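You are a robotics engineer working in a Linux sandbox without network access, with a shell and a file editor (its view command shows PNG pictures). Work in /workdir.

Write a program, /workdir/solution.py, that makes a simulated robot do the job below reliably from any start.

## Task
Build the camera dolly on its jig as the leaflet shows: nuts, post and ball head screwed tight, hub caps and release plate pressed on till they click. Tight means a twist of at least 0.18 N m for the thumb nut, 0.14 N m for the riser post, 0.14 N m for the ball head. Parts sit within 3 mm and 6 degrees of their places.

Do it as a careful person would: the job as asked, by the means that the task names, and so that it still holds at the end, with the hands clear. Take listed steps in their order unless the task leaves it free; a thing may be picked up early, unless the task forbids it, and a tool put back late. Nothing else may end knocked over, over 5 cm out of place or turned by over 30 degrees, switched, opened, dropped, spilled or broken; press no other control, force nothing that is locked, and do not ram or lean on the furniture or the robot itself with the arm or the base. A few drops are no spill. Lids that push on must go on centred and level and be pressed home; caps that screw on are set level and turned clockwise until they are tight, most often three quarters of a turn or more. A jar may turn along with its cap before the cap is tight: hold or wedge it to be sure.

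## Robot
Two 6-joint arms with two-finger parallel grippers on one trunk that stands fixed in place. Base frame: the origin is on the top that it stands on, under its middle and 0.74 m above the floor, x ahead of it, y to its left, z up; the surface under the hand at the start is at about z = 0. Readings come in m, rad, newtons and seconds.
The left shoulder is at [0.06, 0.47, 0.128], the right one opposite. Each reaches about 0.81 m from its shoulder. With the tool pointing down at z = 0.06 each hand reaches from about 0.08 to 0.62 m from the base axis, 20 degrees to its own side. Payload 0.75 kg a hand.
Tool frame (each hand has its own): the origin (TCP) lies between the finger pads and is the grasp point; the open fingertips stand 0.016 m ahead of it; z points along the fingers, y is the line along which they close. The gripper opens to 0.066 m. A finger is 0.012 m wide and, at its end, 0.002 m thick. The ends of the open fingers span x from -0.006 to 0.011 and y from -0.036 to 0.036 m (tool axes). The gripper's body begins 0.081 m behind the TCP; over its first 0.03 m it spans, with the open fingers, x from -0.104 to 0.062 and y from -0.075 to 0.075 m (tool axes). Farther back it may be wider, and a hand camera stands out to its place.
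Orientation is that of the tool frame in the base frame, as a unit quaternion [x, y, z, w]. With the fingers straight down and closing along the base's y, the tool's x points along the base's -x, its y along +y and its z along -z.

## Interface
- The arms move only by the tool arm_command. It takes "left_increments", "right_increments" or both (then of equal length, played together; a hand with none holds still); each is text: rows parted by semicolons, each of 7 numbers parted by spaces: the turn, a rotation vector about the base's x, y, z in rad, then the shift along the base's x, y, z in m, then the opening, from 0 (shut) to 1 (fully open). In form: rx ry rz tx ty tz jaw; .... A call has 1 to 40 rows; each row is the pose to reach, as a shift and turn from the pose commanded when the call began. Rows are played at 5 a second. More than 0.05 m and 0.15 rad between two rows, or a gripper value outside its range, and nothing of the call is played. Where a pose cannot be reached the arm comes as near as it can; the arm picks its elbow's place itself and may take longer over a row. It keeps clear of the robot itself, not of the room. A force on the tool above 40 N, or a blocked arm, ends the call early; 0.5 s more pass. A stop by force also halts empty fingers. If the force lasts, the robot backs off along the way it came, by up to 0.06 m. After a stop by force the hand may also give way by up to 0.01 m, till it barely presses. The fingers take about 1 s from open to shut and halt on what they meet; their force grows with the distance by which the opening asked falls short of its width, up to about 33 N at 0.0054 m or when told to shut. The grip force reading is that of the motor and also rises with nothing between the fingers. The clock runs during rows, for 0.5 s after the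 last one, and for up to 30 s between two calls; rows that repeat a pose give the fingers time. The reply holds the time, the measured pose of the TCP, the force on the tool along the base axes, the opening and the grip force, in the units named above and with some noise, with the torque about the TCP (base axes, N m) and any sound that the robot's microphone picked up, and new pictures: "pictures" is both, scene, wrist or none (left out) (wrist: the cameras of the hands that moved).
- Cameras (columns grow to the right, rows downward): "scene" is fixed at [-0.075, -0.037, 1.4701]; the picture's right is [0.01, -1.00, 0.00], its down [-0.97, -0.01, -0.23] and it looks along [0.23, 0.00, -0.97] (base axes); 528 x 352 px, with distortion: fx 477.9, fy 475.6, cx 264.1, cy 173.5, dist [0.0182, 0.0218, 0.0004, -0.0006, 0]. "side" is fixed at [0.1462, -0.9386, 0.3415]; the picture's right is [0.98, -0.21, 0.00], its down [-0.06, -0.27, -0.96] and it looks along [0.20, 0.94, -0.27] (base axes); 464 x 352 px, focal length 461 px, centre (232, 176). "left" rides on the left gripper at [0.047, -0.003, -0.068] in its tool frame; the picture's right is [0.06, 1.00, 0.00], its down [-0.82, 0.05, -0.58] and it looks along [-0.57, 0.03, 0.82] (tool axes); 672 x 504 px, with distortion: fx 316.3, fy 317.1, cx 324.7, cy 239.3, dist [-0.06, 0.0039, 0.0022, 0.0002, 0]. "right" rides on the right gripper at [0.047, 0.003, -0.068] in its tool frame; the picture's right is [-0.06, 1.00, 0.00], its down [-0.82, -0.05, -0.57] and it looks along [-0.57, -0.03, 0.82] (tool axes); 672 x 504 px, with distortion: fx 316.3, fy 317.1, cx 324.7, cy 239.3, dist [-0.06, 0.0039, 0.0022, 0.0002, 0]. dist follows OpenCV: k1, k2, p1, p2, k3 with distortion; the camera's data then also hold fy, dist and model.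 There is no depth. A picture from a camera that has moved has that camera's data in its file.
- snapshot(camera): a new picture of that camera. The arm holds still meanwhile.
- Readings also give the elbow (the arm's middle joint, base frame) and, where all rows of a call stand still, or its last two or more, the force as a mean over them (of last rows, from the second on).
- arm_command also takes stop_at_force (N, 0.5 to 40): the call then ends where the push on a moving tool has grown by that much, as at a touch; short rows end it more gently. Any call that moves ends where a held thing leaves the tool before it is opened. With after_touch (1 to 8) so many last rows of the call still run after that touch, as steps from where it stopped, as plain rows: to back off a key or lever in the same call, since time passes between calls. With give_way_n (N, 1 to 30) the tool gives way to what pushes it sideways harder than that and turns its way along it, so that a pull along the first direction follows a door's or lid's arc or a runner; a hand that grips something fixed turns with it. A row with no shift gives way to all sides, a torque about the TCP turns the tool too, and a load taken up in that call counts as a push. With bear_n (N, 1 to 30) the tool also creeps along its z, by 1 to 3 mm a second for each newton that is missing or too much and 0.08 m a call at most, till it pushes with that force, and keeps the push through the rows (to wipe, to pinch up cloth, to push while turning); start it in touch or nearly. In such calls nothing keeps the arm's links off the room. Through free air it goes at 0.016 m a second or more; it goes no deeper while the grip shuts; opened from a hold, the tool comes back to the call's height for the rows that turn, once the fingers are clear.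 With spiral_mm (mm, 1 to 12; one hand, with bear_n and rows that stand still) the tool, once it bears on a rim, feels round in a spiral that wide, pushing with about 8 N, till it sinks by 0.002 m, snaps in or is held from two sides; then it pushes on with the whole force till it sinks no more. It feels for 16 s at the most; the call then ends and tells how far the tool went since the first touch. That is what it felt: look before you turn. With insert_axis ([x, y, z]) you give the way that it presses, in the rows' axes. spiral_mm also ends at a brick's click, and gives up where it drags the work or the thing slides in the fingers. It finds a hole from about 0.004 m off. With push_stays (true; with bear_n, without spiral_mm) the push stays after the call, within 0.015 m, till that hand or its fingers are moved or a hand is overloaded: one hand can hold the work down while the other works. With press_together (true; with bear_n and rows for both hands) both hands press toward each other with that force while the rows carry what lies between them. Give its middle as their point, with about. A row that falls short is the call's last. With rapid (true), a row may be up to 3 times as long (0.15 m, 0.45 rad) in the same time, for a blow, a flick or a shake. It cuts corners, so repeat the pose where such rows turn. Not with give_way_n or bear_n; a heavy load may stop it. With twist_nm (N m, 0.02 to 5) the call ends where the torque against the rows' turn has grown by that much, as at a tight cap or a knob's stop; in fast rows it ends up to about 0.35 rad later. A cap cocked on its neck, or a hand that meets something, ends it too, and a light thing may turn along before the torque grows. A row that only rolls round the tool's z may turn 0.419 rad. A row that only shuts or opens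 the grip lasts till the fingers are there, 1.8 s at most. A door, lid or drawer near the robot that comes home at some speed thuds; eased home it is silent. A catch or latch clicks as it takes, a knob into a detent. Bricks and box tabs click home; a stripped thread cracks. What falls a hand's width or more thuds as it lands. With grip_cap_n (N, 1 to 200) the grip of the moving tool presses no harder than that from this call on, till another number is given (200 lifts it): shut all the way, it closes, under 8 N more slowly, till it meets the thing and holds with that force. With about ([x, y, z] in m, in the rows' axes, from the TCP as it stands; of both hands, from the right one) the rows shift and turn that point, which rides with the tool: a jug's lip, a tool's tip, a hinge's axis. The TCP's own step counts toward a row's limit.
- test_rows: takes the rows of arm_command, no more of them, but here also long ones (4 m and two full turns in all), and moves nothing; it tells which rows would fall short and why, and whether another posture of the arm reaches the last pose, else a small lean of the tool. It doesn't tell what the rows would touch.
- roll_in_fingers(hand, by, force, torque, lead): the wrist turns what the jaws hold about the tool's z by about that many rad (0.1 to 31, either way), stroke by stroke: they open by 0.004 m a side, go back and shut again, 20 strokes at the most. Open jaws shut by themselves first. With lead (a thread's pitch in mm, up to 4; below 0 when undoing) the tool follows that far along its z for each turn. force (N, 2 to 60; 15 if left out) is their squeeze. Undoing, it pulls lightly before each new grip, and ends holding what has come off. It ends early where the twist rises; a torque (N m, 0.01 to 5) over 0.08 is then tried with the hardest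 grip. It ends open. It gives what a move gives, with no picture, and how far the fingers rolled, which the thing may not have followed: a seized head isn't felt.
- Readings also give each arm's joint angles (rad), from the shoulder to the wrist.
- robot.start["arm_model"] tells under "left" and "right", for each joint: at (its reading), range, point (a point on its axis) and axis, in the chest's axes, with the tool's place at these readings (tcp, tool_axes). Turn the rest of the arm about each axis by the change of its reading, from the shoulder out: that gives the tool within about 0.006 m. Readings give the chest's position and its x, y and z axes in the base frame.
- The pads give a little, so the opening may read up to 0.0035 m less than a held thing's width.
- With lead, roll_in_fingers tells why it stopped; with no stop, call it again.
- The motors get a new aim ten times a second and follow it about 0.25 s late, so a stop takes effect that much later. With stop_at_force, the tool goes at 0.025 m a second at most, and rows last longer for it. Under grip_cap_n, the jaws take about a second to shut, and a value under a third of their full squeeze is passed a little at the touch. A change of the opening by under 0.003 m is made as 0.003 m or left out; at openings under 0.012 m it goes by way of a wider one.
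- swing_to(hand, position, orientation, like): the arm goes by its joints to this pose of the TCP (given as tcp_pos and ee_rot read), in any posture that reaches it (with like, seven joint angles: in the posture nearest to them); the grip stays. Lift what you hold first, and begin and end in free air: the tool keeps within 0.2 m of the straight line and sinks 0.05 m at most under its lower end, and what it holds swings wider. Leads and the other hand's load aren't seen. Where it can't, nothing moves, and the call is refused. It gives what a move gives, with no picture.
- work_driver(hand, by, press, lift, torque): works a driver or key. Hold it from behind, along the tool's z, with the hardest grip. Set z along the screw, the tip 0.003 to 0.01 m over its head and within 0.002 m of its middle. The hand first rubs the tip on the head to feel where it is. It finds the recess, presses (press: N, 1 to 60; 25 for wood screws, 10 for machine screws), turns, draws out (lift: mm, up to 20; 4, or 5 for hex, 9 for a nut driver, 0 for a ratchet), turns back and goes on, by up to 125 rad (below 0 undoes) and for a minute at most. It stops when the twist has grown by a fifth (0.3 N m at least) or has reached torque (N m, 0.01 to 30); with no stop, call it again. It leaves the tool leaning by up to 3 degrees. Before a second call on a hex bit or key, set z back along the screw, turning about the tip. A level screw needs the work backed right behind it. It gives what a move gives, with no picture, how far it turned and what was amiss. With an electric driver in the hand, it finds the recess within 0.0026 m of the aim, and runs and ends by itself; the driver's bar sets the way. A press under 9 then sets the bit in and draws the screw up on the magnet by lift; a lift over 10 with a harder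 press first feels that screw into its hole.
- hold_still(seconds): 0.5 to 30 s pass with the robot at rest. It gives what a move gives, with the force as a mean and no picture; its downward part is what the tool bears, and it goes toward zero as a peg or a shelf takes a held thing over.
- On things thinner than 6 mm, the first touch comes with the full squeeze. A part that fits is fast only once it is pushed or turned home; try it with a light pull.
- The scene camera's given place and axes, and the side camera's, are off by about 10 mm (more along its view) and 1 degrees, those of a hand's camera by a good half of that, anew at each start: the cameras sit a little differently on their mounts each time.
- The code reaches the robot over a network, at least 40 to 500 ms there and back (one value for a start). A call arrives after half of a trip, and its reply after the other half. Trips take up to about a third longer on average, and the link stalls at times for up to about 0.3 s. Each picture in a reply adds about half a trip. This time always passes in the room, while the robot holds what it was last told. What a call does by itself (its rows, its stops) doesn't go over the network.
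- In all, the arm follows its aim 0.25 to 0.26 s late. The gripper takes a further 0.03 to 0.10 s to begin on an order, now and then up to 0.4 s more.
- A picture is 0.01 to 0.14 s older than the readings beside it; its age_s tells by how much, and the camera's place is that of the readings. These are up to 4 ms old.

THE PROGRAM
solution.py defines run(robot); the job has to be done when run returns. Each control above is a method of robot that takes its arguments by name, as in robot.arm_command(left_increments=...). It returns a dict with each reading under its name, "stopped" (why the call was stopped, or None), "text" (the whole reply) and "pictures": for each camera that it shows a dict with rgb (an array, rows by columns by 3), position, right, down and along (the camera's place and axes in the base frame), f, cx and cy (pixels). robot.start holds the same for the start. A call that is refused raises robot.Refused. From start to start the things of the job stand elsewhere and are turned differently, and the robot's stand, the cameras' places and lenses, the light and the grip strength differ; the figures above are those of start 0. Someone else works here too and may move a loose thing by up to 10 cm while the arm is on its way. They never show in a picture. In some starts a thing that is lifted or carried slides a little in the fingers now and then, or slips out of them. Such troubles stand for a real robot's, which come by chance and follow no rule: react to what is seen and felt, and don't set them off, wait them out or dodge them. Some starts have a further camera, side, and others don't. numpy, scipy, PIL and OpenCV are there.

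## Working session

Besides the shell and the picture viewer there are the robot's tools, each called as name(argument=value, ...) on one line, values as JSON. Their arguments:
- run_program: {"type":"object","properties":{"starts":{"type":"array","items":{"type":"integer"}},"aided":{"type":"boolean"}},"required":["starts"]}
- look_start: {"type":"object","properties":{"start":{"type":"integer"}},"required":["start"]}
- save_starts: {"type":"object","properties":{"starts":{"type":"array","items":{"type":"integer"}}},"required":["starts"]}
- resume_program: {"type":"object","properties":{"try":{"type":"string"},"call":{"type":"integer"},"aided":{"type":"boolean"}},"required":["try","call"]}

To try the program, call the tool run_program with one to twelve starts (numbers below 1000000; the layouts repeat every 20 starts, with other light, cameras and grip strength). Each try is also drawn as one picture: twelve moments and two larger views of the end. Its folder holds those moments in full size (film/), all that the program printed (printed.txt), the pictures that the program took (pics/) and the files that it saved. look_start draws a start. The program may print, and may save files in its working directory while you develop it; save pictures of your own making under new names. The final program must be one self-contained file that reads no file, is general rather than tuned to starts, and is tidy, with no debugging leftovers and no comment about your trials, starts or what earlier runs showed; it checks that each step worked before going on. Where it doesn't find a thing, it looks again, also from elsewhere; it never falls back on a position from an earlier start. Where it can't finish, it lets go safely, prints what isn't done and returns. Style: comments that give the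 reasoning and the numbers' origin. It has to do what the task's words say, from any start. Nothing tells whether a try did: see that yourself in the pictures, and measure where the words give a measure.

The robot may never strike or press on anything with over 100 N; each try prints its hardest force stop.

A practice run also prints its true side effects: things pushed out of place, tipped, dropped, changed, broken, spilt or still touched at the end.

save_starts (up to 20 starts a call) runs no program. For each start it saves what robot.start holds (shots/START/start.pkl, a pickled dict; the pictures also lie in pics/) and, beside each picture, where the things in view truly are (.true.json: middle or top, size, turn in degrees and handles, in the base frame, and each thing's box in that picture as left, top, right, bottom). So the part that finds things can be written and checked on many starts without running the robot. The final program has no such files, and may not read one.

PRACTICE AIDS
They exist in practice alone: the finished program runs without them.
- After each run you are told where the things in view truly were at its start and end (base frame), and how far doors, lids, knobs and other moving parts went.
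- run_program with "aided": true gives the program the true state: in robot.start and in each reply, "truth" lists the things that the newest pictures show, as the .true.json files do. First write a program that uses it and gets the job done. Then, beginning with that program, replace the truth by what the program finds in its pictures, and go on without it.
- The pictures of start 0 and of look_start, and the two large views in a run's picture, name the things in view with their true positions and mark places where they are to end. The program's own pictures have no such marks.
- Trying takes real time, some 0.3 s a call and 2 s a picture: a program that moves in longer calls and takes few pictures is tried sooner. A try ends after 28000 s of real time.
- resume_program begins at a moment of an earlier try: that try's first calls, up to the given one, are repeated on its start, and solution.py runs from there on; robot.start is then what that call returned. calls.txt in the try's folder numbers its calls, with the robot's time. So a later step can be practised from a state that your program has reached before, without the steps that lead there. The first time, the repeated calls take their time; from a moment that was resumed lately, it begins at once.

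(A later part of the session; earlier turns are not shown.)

View /workdir/v/a.png

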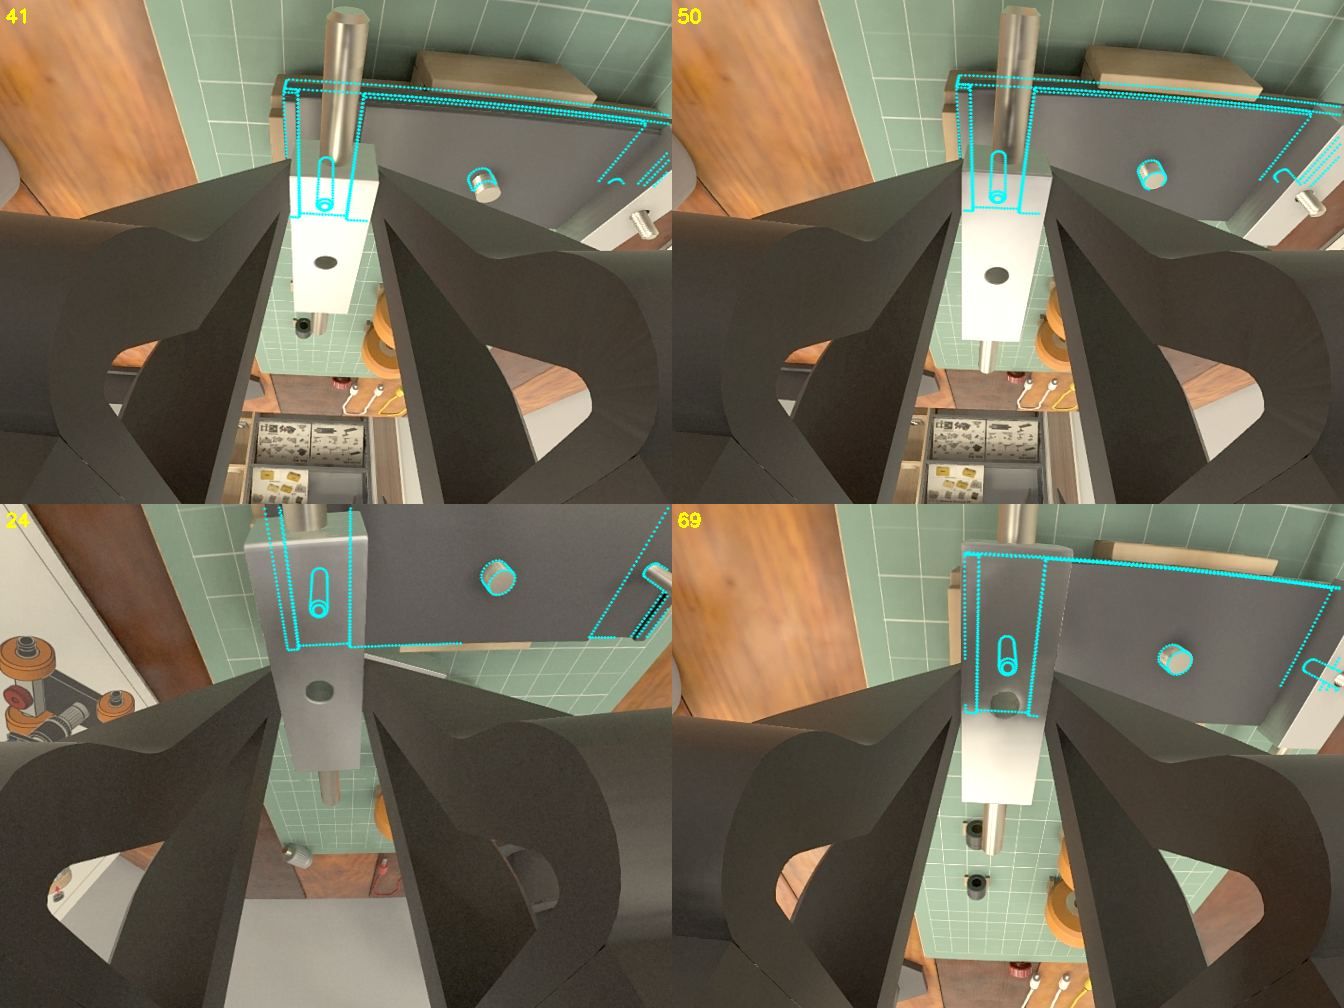

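```bash
cd /workdir; wc -l src/* dev/*.py; cat src/a_head.py src/b_view.py
```

```text
    85 src/a_head.py
   173 src/b_view.py
   149 src/c_shape.py
   135 src/d_fit.py
   337 src/e_arm.py
   110 src/f_kind.py
   362 src/g_scene.py
   167 src/h_plan.py
   339 src/i_build.py
  1857 dev/_all.py
    19 dev/c1.py
     7 dev/c2.py
    12 dev/c3.py
    32 dev/c4.py
    28 dev/c5.py
    33 dev/cam.py
    26 dev/d1.py
    41 dev/e1.py
    39 dev/e2.py
    32 dev/e3.py
    46 dev/e4.py
    27 dev/e5.py
    27 dev/f1.py
    20 dev/f2.py
    56 dev/grid.py
    37 dev/k1.py
    14 dev/k2.py
    29 dev/k3.py
    55 dev/kin.py
     7 dev/l1.py
   117 dev/lib.py
    32 dev/m1.py
    33 dev/m2.py
    34 dev/m3.py
    25 dev/m4.py
    16 dev/m5.py
     9 dev/n1.py
     4 dev/n2.py
    37 dev/p1.py
    13 dev/p2.py
    12 dev/p3.py
    50 dev/q1.py
    11 dev/q2.py
    20 dev/rec.py
    10 dev/rt.py
    93 dev/shape0.py
    15 dev/sim.py
    16 dev/t1.py
    12 dev/t2.py
    21 dev/t3.py
    68 dev/xp.py
  4949 total
"""Builds the camera dolly."""
import collections
import itertools

import cv2
import numpy as np
from scipy.spatial import ConvexHull
from scipy.spatial.transform import Rotation

cv2.setNumThreads(1)
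MM = 1e-3
DEG = np.pi / 180
EX, EY, EZ = np.eye(3)


# ---------------------------------------------------------------------------------------------
# Poses (4 x 4 matrices)
# ---------------------------------------------------------------------------------------------

def rot(v):
    """The rotation matrix of a rotation vector."""
    return cv2.Rodrigues(np.array(v, float))[0]


def rotvec(R):
    return Rotation.from_matrix(R).as_rotvec()


def pose(R=np.eye(3), p=(0, 0, 0)):
    T = np.eye(4)
    T[:3, :3], T[:3, 3] = R, p
    return T


def inv(T):
    return pose(T[:3, :3].T, -T[:3, :3].T @ T[:3, 3])


def carry(T, points):
    return np.asarray(points, float) @ T[:3, :3].T + T[:3, 3]


def shifted(T, by):
    return pose(T[:3, :3], T[:3, 3] + by)


def nudged(T, step):
    """T shifted by step[:3] and turned about its own origin by step[3:], in the outer axes."""
    return pose(rot(step[3:]) @ T[:3, :3], T[:3, 3] + step[:3])


def gap(A, B):
    """The step that nudges B onto A."""
    return np.concatenate([A[:3, 3] - B[:3, 3], rotvec(A[:3, :3] @ B[:3, :3].T)])


def norm(v):
    return float(np.sqrt(np.dot(v, v)))


def unit(v):
    return np.asarray(v, float) / (norm(v) + 1e-12)


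def angle(a, b):
    return float(np.arccos(np.clip(unit(a) @ unit(b), -1, 1)))


def skew(v):
    return np.array([[0, -v[2], v[1]], [v[2], 0, -v[0]], [-v[1], v[0], 0]])


def axes(z, y):
    """The rotation with that z axis whose y axis comes nearest to y."""
    z = unit(z)
    y = unit(y - z * (z @ y))
    return np.array([skew(y) @ z, y, z]).T


def turn_onto(a, b):
    """The least rotation that takes direction a to direction b."""
    return rot(unit(skew(a) @ b) * angle(a, b))


DOWN = axes(-EZ, EY)


# ---------------------------------------------------------------------------------------------
# Pictures, and the cutting mat as a ruler
# ---------------------------------------------------------------------------------------------
# All work is done in the mat's frame: origin on the bench under the mat's middle, x away from
# the robot, y to its left.

MAT_Z = 11 * MM
MAT_HALF = np.array([143, 399]) * MM
# The printed lines, measured with the hand cameras. Those across the mat's length lie up to
# 0.4 mm off an even pitch, in a pattern that repeats after five lines.
PITCH = np.array([19.73, 19.91]) * MM
LINES = [(np.arange(14) - 6.5) * PITCH[0],
         np.arange(-19, 20) * PITCH[1] + np.resize([.15, -.36, 0, .31, -.16], 39) * MM]
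BOLDNESS = np.array([6, 1.3, 7.4, 2.9, 8.2])
MAT_RGB = np.array([100, 122, 90.])     # every camera's colours are scaled to show the mat so


def greenish(rgb):
    r, g, b = np.moveaxis(rgb.astype(np.float32) + 2, -1, 0)
    return (g > 1.08 * r) & (g > 1.15 * b) & (g > 30)


def colour_gain(rgb):
    """Gains that undo a camera's cast, from a picture whose greenest seventh is mat."""
    px = cv2.GaussianBlur(rgb, (0, 0), 2).reshape(-1, 3).astype(float) + 1
    px = px[px[:, 1] > 60]
    green = np.minimum(px[:, 1] / np.sqrt(px[:, 0] * px[:, 2]), 1.15 * px[:, 1] / px[:, 0])
    return MAT_RGB / np.median(px[green > np.percentile(green, 85)], 0)


class View:
    """A picture with its lens and, in T, the camera's pose (x right, y down, z along)."""

    def __init__(self, picture, gain):
        self.rgb = np.clip(picture['rgb'] * gain, 0, 255).astype(np.uint8)
        self.smooth = cv2.GaussianBlur(self.rgb, (0, 0), 0.7)
        self.f = picture['f']
        self.K = np.array([[self.f, 0, picture['cx']],
                           [0, picture.get('fy', self.f), picture['cy']], [0, 0, 1]])
        self.dist = np.array(picture.get('dist', np.zeros(5)), float)
        self.T = np.eye(4)

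    def project(self, points):
        """Pixels of points; those behind the lens or far beside it land outside the picture."""
        P = (points - self.T[:3, 3]) @ self.T[:3, :3]
        depth = np.maximum(P[..., 2], np.maximum(np.hypot(P[..., 0], P[..., 1]) / 2, 1e-6))
        x, y = P[..., 0] / depth, P[..., 1] / depth
        r2 = x * x + y * y
        k1, k2, p1, p2, k3 = self.dist
        g = 1 + r2 * (k1 + r2 * (k2 + r2 * k3))
        xy = np.stack([x * g + 2 * p1 * x * y + p2 * (r2 + 2 * x * x),
                       y * g + p1 * (r2 + 2 * y * y) + 2 * p2 * x * y], -1)
        return xy * self.K.diagonal()[:2] + self.K[:2, 2]

    def rays(self, pixels):
        """Directions of pixels in the camera's axes."""
        xy = cv2.undistortPointsIter(np.asarray(pixels, float).reshape(-1, 1, 2), self.K,
                                     self.dist, None, None, (3, 15, 1e-7)).reshape(-1, 2)
        return np.c_[xy, np.ones(len(xy))]

    def on_level(self, pixels, z):
        """Where the pixels' rays meet the level z (rays that don't sink end far away)."""
        d = self.rays(pixels) @ self.T[:3, :3].T
        return self.T[:3, 3] + d * ((z - self.T[2, 3]) / np.minimum(d[:, 2], -1e-3))[:, None]

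    def grid_points(self):
        """Rays of points on thin bright lines over green, the normals of the planes that these
        lines span with the lens, and the lines' boldness."""
        ground = cv2.morphologyEx(self.smooth, cv2.MORPH_OPEN, np.ones((7, 7), np.uint8))
        ok = cv2.erode(greenish(ground).astype(np.uint8), np.ones((7, 7), np.uint8),
                       borderValue=0) > 0
        g = np.log(cv2.GaussianBlur(self.rgb.astype(np.float32).mean(2), (0, 0), 1.2) + 8)
        gx, gy = cv2.Sobel(g, -1, 1, 0) / 8, cv2.Sobel(g, -1, 0, 1) / 8
        xx, yy, xy = (cv2.Sobel(g, -1, i, j) / 4 for i, j in ((2, 0), (0, 2), (1, 1)))
        a, b, c = (cv2.GaussianBlur(m, (0, 0), 2) for m in
                   (xx * xx - yy * yy, 2 * xy * (xx + yy), xx * xx + yy * yy + 2 * xy * xy))
        bend = (xx + yy) / 2 - np.hypot((xx - yy) / 2, xy)
        # A line curves the brightness one way only; crossings and grain do so both ways.
        at = np.nonzero(ok & (bend < -0.008) & (np.hypot(a, b) > 0.75 * c))
        across = np.arctan2(b[at], a[at]) / 2
        n = np.c_[np.cos(across), np.sin(across)]
        to_crest = -n * ((gx[at] * n[:, 0] + gy[at] * n[:, 1]) / bend[at])[:, None]
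        keep = np.flatnonzero(np.abs(to_crest).max(1, initial=0) <= 0.6)
        if len(keep) < 80:
            return None
        keep = keep[::1 + len(keep) // 3000]
        pixels = np.c_[at[1], at[0]][keep] + to_crest[keep]
        rays = self.rays(pixels)
        planes = np.cross(rays, self.rays(pixels + n[keep, ::-1] * [-1, 1]))
        return rays, planes / np.linalg.norm(planes, axis=1)[:, None], -bend[at][keep]

    def lock_on_grid(self, rays, planes):
        """Brings a pose that is some degrees off onto the grid, up to whole cells: first on a
        small patch, where a wrong tilt does little harm, then on more and more of it."""
        for width in (0.15, 0.08, 0.04):
            N = planes @ self.T[:3, :3].T
            axis = (np.abs(N[:, 0]) <= np.abs(N[:, 1])).astype(int)    # what each line measures
            r, J = np.where(axis == 0, N[:, 1], N[:, 0]), np.where(axis == 0, N[:, 0], -N[:, 1])
            w = 1 / (1 + (r / width) ** 2) ** 2
            self.T = nudged(self.T, [0, 0, 0, 0, 0, -(w * J) @ r / ((w * J) @ J)])
        D = rays @ self.T[:3, :3].T
        u = D[:, :2] / np.maximum(-D[:, 2:], 0.1)
        heights = self.T[2, 3] - MAT_Z + np.arange(-30, 30, 1.5) * MM
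        apart = np.linalg.norm(u - u[::len(u) // 60, None], axis=2) * heights.mean()
        apart = apart[(apart < 0.05).sum(1).argmax()]
        # At the right height, the lines' distances from the lens all have the same phase.
        waves = np.exp(2j * np.pi * np.outer(heights, (u / PITCH)[np.arange(len(u)), axis])
                       - (apart / 0.04) ** 2)
        sums = np.stack([waves[:, axis == k].sum(1) for k in (0, 1)], 1)
        best = np.abs(sums).sum(1).argmax()
        xy = (np.array([0.5, 0]) - np.angle(sums[best]) / 2 / np.pi) * PITCH
        xy += np.round((self.T[:2, 3] - xy) / PITCH) * PITCH
        self.T = pose(self.T[:3, :3], [*xy, heights[best] + MAT_Z])
        for radius in (0.04, 0.06, 0.09, 0.14, 0.22, 1):
            near = apart < radius
            fitted = self.fit_grid(rays[near], planes[near], np.diag([4e-4] * 3 + [2e-3] * 3), 9)
        return fitted is not None

    def pick_cell(self, rays, planes, boldness, expected, cov):
        """Shifts the pose by the whole cells that best agree with the expected pose, with the
        mat's outline and with its pattern of bold and faint lines. Returns if that was clear."""
        cells = np.arange(-9, 10)
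        small = cv2.medianBlur(self.rgb, 7)[::4, ::4]
        rows, cols = np.indices(small.shape[:2])
        P = self.on_level(4 * np.c_[cols.ravel(), rows.ravel()], MAT_Z)
        red, green = (small[..., k].ravel().astype(float) for k in (0, 1))
        vote = greenish(small).ravel() - 0.7 * ((red > 1.5 * green) & (red > 25) & (red < 170))
        inside = [np.abs(P[:, k] + cells[:, None] * PITCH[k]) < MAT_HALF[k] for k in (0, 1)]
        score = (inside[0] * vote) @ inside[1].T / 10
        N, D = planes @ self.T[:3, :3].T, rays @ self.T[:3, :3].T
        across = (np.abs(N[:, 0]) <= np.abs(N[:, 1])) & (D[:, 2] < -0.3)
        y = self.T[1, 3] + (D[across, 1] * (MAT_Z - self.T[2, 3]) / D[across, 2])
        line = np.round(y / PITCH[1]).astype(int) + 19
        if len(np.unique(line)) > 5:
            score += [20 * np.corrcoef(boldness[across], BOLDNESS[(line + k) % 5])[0, 1]
                      for k in cells]
        shifts = np.stack(np.meshgrid(cells, cells, indexing='ij'), -1) * PITCH
        miss = gap(self.T, expected) + np.pad(shifts, ((0, 0), (0, 0), (0, 4)))
        score -= (miss @ np.linalg.inv(cov) * miss).sum(-1) / 2
        self.T = shifted(self.T, [*shifts.reshape(-1, 2)[score.argmax()], 0])
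        return score.max() - np.sort(score.ravel())[-2] > 8

    def fit_grid(self, rays, planes, prior_cov, spare=0):
        """Refines the pose on the lines. Returns what they alone tell of it (an information
        matrix), or None with the pose as it was if they don't agree with it. While the cell is
        in doubt, spare lines are allowed for beyond the printed ones."""
        start, prior, i = self.T, np.linalg.inv(prior_cov), np.arange(len(rays))
        N = planes @ start[:3, :3].T
        axis = (np.abs(N[:, 0]) <= np.abs(N[:, 1])).astype(int)
        T = start
        for width in (8, 5, 3, 2, 1.2, 0.7, 0.5, 0.5):      # pixels
            D = rays @ T[:3, :3].T
            D[:, 2] = np.minimum(D[:, 2], -0.05)
            depth = (MAT_Z - T[2, 3]) / D[:, 2]
            P = T[:3, 3] + D * depth[:, None]
            off = []
            for k, lines in enumerate(LINES):
                n = np.clip(np.round((P[:, k] - lines[0]) / PITCH[k]), -spare,
                            len(lines) - 1 + spare).astype(int)
                off.append(P[:, k] - (lines[0] + n * PITCH[k] if spare else lines[n]))
            g = np.eye(3)[axis] - np.outer(D[i, axis] / D[:, 2], EZ)
            scale = self.f / (depth * np.linalg.norm((g @ T[:3, :3])[:, :2], axis=1))
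            r = np.where(axis == 0, *off) * scale
            J = np.c_[g, np.cross(P - T[:3, 3], g)] * scale[:, None]
            w = 1 / (1 + (r / width) ** 2) ** 2 / max(width, 1) ** 2
            info = J.T @ (J * w[:, None])
            T = nudged(T, np.linalg.solve(info + prior, prior @ gap(start, T) - J.T @ (w * r)))
        if (np.abs(r) < (1.3 if spare else 0.7)).mean() < 0.6:
            return None
        self.T = T
        return info
```

```bash
cd /workdir; cat src/c_shape.py src/d_fit.py
```

```text
# ---------------------------------------------------------------------------------------------
# Shapes, as unions of convex solids. Sizes are in mm, measured with the hand cameras.
# ---------------------------------------------------------------------------------------------

def block(*spans):
    """A box's corners; a span is (from, to) or a width about the middle."""
    return np.array(list(itertools.product(*[s if np.ndim(s) else (-s / 2, s / 2)
                                             for s in spans]))) * MM


def rod(*rings, axis=2, at=(0, 0, 0)):
    """A turned solid's corners, from rings of (diameter, place along the axis)."""
    a = np.arange(24) * np.pi / 12
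    points = [np.c_[d / 2 * np.cos(a), d / 2 * np.sin(a), np.full(24, z)] for d, z in rings]
    return (np.roll(np.concatenate(points), axis - 2, 1) + at) * MM


class Shape:
    """marks are outlines drawn on its faces (holes, pads), each with that face's normal."""

    def __init__(self, *solids, marks=(), spacing=1.6 * MM):
        self.solids, self.corners, self.faces = solids, np.concatenate(solids), []
        edges = [(a, b, n, n) for ring, n in marks for a, b in zip(ring, np.roll(ring, 1, 0))]
        for points in solids:
            hull = ConvexHull(points)
            self.faces.append(np.unique(hull.equations.round(7), axis=0))
            for i, j in np.argwhere(hull.neighbors > np.arange(hull.nsimplex)[:, None]):
                n, m = hull.equations[[i, hull.neighbors[i, j]], :3]
                if n @ m < 0.9999:
                    edges.append((*points[np.delete(hull.simplices[i], j)], n, m))
        samples = []
        for a, b, n, m in edges:
            count = int(norm(b - a) / spacing) + 1
            samples += [(a + (b - a) * (k + 0.5) / count, (b - a) / count, n, m)
                        for k in range(count)]
        # Points along the edges, the stretch that each stands for, and the faces that meet there.
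        self.points, self.stretch, self.n, self.m = np.array(samples).transpose(1, 0, 2)
        cosine = (self.n * self.m).sum(1)
        self.sharp = (cosine < 0.87) | (cosine > 0.99999)
        self.probes = np.r_[self.corners, self.points[self.sharp][::2]]
        self.low, self.high = self.corners.min(0), self.corners.max(0)
        self.middle = (self.low + self.high) / 2
        self.radius = np.linalg.norm(self.corners - self.middle, axis=1).max()

    def distance(self, points):
        """How far points lie outside, at least."""
        return np.min([(points @ f[:, :3].T + f[:, 3]).max(-1) for f in self.faces], 0)

    def hides(self, points, eye):
        hidden = np.zeros(len(points), bool)
        for f in self.faces:
            a, b = points @ f[:, :3].T + f[:, 3] + 1e-4, f[:, :3] @ eye + f[:, 3] + 1e-4
            t = a / (a - b + 1e-15)
            hidden |= (np.where(a > b, t, 0).max(1, initial=0)
                       < np.where(a > b, 1, t).min(1, initial=1))
        return hidden

    def contour(self, eye):
        """Which edge points show from there, and for those on an outline the way out of it."""
        ray = eye - self.points
        one, other = (ray * self.n).sum(1) > 0, (ray * self.m).sum(1) > 0
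        i = np.flatnonzero((one != other) | (one & self.sharp))
        i = i[~self.hides(self.points[i], eye)]
        return i, (self.n + self.m)[i] * (one != other)[i, None]


def clearance(a, A, b, B, enough):
    """The gap between shape a at pose A and shape b at B, as far as it is less than enough."""
    for one, other, T in ((a, b, inv(B) @ A), (b, a, inv(A) @ B)):
        P = carry(T, one.probes)
        P = P[np.all((P > other.low - enough) & (P < other.high + enough), axis=1)]
        if len(P):
            enough = min(enough, other.distance(P).min())
    return enough


def ground(points, beyond=0.0):
    """The height of mat or bench under points."""
    return MAT_Z * np.all(np.abs(points[..., :2]) < MAT_HALF + beyond, axis=-1)


def rested(shape, T):
    """T raised or lowered until the shape stands on mat or bench."""
    P = carry(T, shape.probes)
    return shifted(T, EZ * (ground(P, -1 * MM) - P[:, 2]).max())


# A part's z axis points back along the way that it goes on, from the face that leads.
AXLE = Shape(block(70, 22, (0, 16)),
             *[rod((8, 35 * s), (8, 66.3 * s), (6, 67.3 * s), axis=0, at=(0, 0, 8))
               for s in (1, -1)], marks=[(rod((7, 16)), EZ), (rod((7, 0)), -EZ)])
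NUT = Shape(rod((26, 4), (28, 5), (28, 13), (26, 14)), rod((15, 0), (15, 4)),
            marks=[(rod((6.6, 14)), EZ), (rod((6.6, 0)), -EZ)])
WHEEL = Shape(rod((46, 0), (52, 3), (52, 19), (46, 22)),
              marks=[(rod((d, z)), n) for d in (8.2, 22) for z, n in ((0, -EZ), (22, EZ))])
CAP = Shape(rod((16.3, 0), (16.3, 14), (12.5, 16)), marks=[(rod((8, 0)), -EZ)])
POST = Shape(rod((24.8, 0), (24.8, 36)), rod((9.5, 36), (9.5, 44)), marks=[(rod((9.5, 0)), -EZ)])
HEAD = Shape(rod((34.2, 0), (34.2, 33), (26, 36)), rod((23, 36), (17, 40), (10, 42.5)),
             rod((10, 42), (10, 46.7)), block(46.7, 43.4, (46.7, 52.5)),
             *[block(32, (17.8 * s, 21.2 * s), (52.5, 56.5)) for s in (1, -1)],
             *[block((20.8 * s, 23.3 * s), 15, (52.5, 55.3)) for s in (1, -1)],
             marks=[(rod((9.5, 0)), -EZ)])
PLATE = Shape(block(40, 34, (0, 9)), rod((6.4, 9), (6.4, 14.3)),
              marks=[(block(34, (6 * s, 14 * s), (9, 9))[[0, 2, 6, 4]], EZ) for s in (1, -1)])

# The deck and its jig, in the mat's frame.
STUD_X, CHANNEL_Z, DECK_Z = 68 * MM, 41.5 * MM, 44.5 * MM
DECK = Shape(block(170, 64, (33.5, 41.5)), block(112, 64, (41.5, 44.5)),
             *[block((80 * s, 85 * s), 64, (41.5, 44.5)) for s in (1, -1)],
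             *[rod((6, 41.5), (6, 68), (4, 69), at=(68 * s, 0, 0)) for s in (1, -1)],
             rod((9.5, 44.5), (9.5, 53)))
JIG = Shape(block(184, 49, (11, 33.5)),
            *[block(64, (32.7 * s, 38.5 * s), (11, 40.5)) for s in (1, -1)],
            *[block((85.7 * s, 92 * s), 40, (33.5, 40.5)) for s in (1, -1)])
CRADLES = [Shape(*[block((x + near * s, x + (near + 4) * s), (y - 9, y + 9), (11, top))
                   for s in (1, -1)], spacing=3 * MM)
           for x, near, top in ((5, 17, 18), (-80, 6.5, 14)) for y in (-220, -150, 150, 220)]
# The leaflet is an A3 card that leans back by 29 degrees from its foot, with a prop behind it.
LEAFLET = Shape(np.r_[block((0, 144), 420, (0, 0)), block((144, 144), 420, (260, 260))],
                spacing=8 * MM)
# The robot's mast and the arms' feet, in the base frame.
STAND = Shape(rod((100, 0), (100, 60)), rod((50, 60), (50, 450)),
              *[rod((d, 0), (d, top), at=(60, y, 0)) for y in (470, -470)
                for d, top in ((180, 45), (100, 130))], spacing=15 * MM)


def finger(side):
    """A shut finger in the tool's frame. Only its end is pad; behind that it falls back."""
    def solid(*sections):
        return np.concatenate([block(x, (y[0] * side, y[1] * side), (z, z))
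                               for z, x, y in sections])
    return Shape(solid((16, (-3, 9), (0, 2)), (0, (-8.5, 12.5), (1.5, 9.5)),
                       (-22, (-16, 17), (3.5, 20)), (-55, (-27, 22), (6, 30))),
                 solid((-26, (10, 20), (5, 21)), (-40, (10, 30), (5, 29)),
                       (-75, (-22, 24), (5, 31))), spacing=3 * MM)


FINGERS = {1: finger(1), -1: finger(-1)}
# The fingers' rail, the hand's camera, the housing on the other side, and the wrist.
HAND = Shape(block((-24, 22), 152, (-97, -72)), block((20, 62), 34, (-95, -68)),
             block((-106, -35), 56, (-136, -94)), block((-36, 26), 70, (-200, -97)),
             spacing=7 * MM)
FOREARM = Shape(block(70, 70, (0, 310)), spacing=10 * MM)


def fingers(tool, width):
    return [(FINGERS[s], tool @ pose(p=EY * s * width / 2)) for s in (1, -1)]


# ---------------------------------------------------------------------------------------------
# Fitting a shape to pictures
# ---------------------------------------------------------------------------------------------

def in_sight(view, points, blockers=()):
    """Which points lie in the picture, clear of the fingers and of the (shape, pose) given."""
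    pixels = view.project(points)
    seen = np.all((pixels > 3) & (pixels < np.array(view.rgb.shape[1::-1]) - 4), axis=1)
    for shape, T in [*fingers(view.tool, view.width - 0.4 * MM), *blockers]:
        back = inv(T)
        seen[seen] = ~shape.hides(carry(back, points[seen]), carry(back, view.T[:3, 3]))
    return seen


def edge_pull(view, shape, tint, T, reach, blockers):
    """For each edge point in sight: how many pixels away the likeliest edge in the picture lies,
    that distance's slope by the pose, the edge's strength (0 to 1) and the point's weight."""
    i, outward = shape.contour(carry(inv(T), view.T[:3, 3]))
    P = carry(T, shape.points[i])
    seen = in_sight(view, P, blockers)
    if seen.sum() < 4:
        return np.zeros(0), np.zeros((0, 6)), np.zeros(0), np.zeros(0)
    i, outward, P = i[seen], outward[seen] @ T[:3, :3].T, P[seen]
    at = view.project(P)
    slope = (view.project(P[:, None] + 1e-4 * np.eye(3)) - at[:, None]) * 1e4
    along = np.einsum('ij,ijk->ik', shape.stretch[i] @ T[:3, :3].T, slope)
    length = np.linalg.norm(along, axis=1)
    n = along[:, ::-1] * [-1, 1] / (length[:, None] + 1e-9)
    slope = np.einsum('ijk,ik->ij', slope, n)
    flip = np.where((slope * outward).sum(1) < 0, -1, 1)[:, None]
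    n, slope = n * flip, slope * flip
    s = np.arange(-2 * reach - 4, 2 * reach + 5) / 2
    xy = (at[:, None] + n[:, None] * s[:, None]).astype(np.float32)
    line = cv2.remap(view.smooth, xy[..., 0], xy[..., 1], cv2.INTER_LINEAR,
                     borderMode=cv2.BORDER_REPLICATE).astype(np.float32) + 12
    change = line[:, 2:] - line[:, :-2]
    change = 2 * change - change.mean(2, keepdims=True)     # hue counts double: shadows lack it
    g = np.linalg.norm(change, axis=2) / line.mean((1, 2))[:, None]
    before, g, after = g[:, 2:-4], g[:, 3:-3], g[:, 4:-2]
    strength = g ** 2 / (g ** 2 + 0.12 ** 2) * ((g >= before) & (g > after))
    own = tint(line - 12)
    inner, outer = own[:, :-8], own[:, 8:]
    strength *= 0.2 + 0.8 * np.where(outward.any(1)[:, None], inner, np.maximum(inner, outer))
    best = np.arange(len(i)), (strength * np.exp(-(s[4:-4] / (0.7 * reach)) ** 2)).argmax(1)
    crest = (after - before)[best] / (np.abs(2 * g - before - after)[best] + 1e-6)
    return (s[4:-4][best[1]] + 0.25 * np.clip(crest, -1, 1),
            np.c_[slope, np.cross(P - T[:3, 3], slope)], strength[best], np.minimum(length / 4, 1))


def fit(shape, tint, T, views, cov, reaches=(8, 6, 4, 3, 2, 2), blockers=()):
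    """The pose near T (its covariance is cov) at which the shape's edges lie on those in the
    pictures, the share of them that do, and how much edge was in sight."""
    start, prior = T, np.linalg.inv(cov)
    for reach in reaches:
        pulls = [edge_pull(view, shape, tint, T, reach, blockers) for view in views]
        r, J, strength, weight = (np.concatenate(x) for x in zip(*pulls))
        w = weight * strength / (1 + (r / (0.4 * reach)) ** 2) / (0.4 * reach) ** 2
        T = nudged(T, np.linalg.solve(J.T @ (J * w[:, None]) + prior,
                                      J.T @ (w * r) + prior @ gap(start, T)))
    return T, weight @ (strength * np.exp(-r ** 2 / 2)) / (weight.sum() + 1e-6), weight.sum()


def spread(across, height, tilt, yaw):
    """A pose's covariance, from its standard deviations in mm and degrees."""
    return np.diag(np.r_[np.array([across, across, height]) * MM,
                         np.array([tilt, tilt, yaw]) * DEG] ** 2)


# Tints tell from 0 to 1 how like a part's colour each pixel is. They go by the logarithms of
# red over green and blue over green, which light and shade change little: the mat has about
# (-0.2, -0.3), metal and black things (0.07, -0.15), the bench (0.7, -0.4 to -1.5).

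def hues(rgb):
    r, g, b = np.moveaxis(np.asarray(rgb, np.float32) + 4, -1, 0)
    return np.log(r / g), np.log(b / g), g


def above(x, limit, width):
    return np.clip(0.5 + (x - limit) / width, 0, 1)


def silver(rgb):
    a, b, level = hues(rgb)
    return (above(a, -0.05, 0.08) * above(-a, -0.27, 0.1) * above(b, -0.42, 0.1)
            * above(level, 42, 20))


def black(rgb):
    a, b, level = hues(rgb)
    return above(a, -0.07, 0.1) * above(-a, -0.33, 0.15) * above(-level, -100, 30)


def red(rgb):
    a, b, level = hues(rgb)
    return above(a + 1.5 * b, 0.15, 0.2) * above(a, 0.35, 0.1) * above(a + np.log(level), 4, 0.3)


def orange(rgb):
    a, b, level = hues(rgb)
    return above(a, 0.35, 0.15) * above(-b, 0.5, 0.15) * above(level, 35, 15)


def blue(rgb):
    """The plate is blue. The tan of its pads, like that of glare on the bench, tells nothing."""
    a, b, level = hues(rgb)
    tan = above(a, -0.06, 0.06) * above(-a, -0.45, 0.08) * above(level, 60, 20)
    return np.maximum(above(b - a, -0.03, 0.1) * above(b, -0.07, 0.1), 0.5 * tan)


def silhouette(view, things, size=None, corner=0, scale=1):
    """A mask of what those (shape, pose) cover in the picture, or in a scaled patch of it."""
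    mask = np.zeros(size or view.rgb.shape[:2], np.uint8)
    for shape, T in things:
        pixels = np.int32((view.project(carry(T, shape.corners)) - corner) * scale * 16)
        for solid in np.split(pixels, np.cumsum([len(s) for s in shape.solids[:-1]], dtype=int)):
            cv2.fillConvexPoly(mask, cv2.convexHull(solid), 1, shift=4)
    return mask


def grown(mask, by):
    return cv2.dilate(mask, np.ones((2 * by + 1, 2 * by + 1), np.uint8))


def agreement(view, evidence, shape, T):
    """How much of a shape's silhouette speaks for it, less the like colour just outside it; and
    how much of the silhouette tells either way. Both are in pixels."""
    inside = silhouette(view, [(shape, T)])
    x, y, w, h = cv2.boundingRect(inside)
    patch = np.s_[max(y - 8, 0):y + h + 8, max(x - 8, 0):x + w + 8]
    inside, evidence = inside[patch], evidence[patch]
    rim = grown(inside, 2 + max(w, h) // 30) - grown(inside, 1)
    pro, told = np.maximum(evidence, 0), np.abs(evidence)
    return (pro * inside).sum() - (pro * rim).sum(), (told * inside).sum()
```

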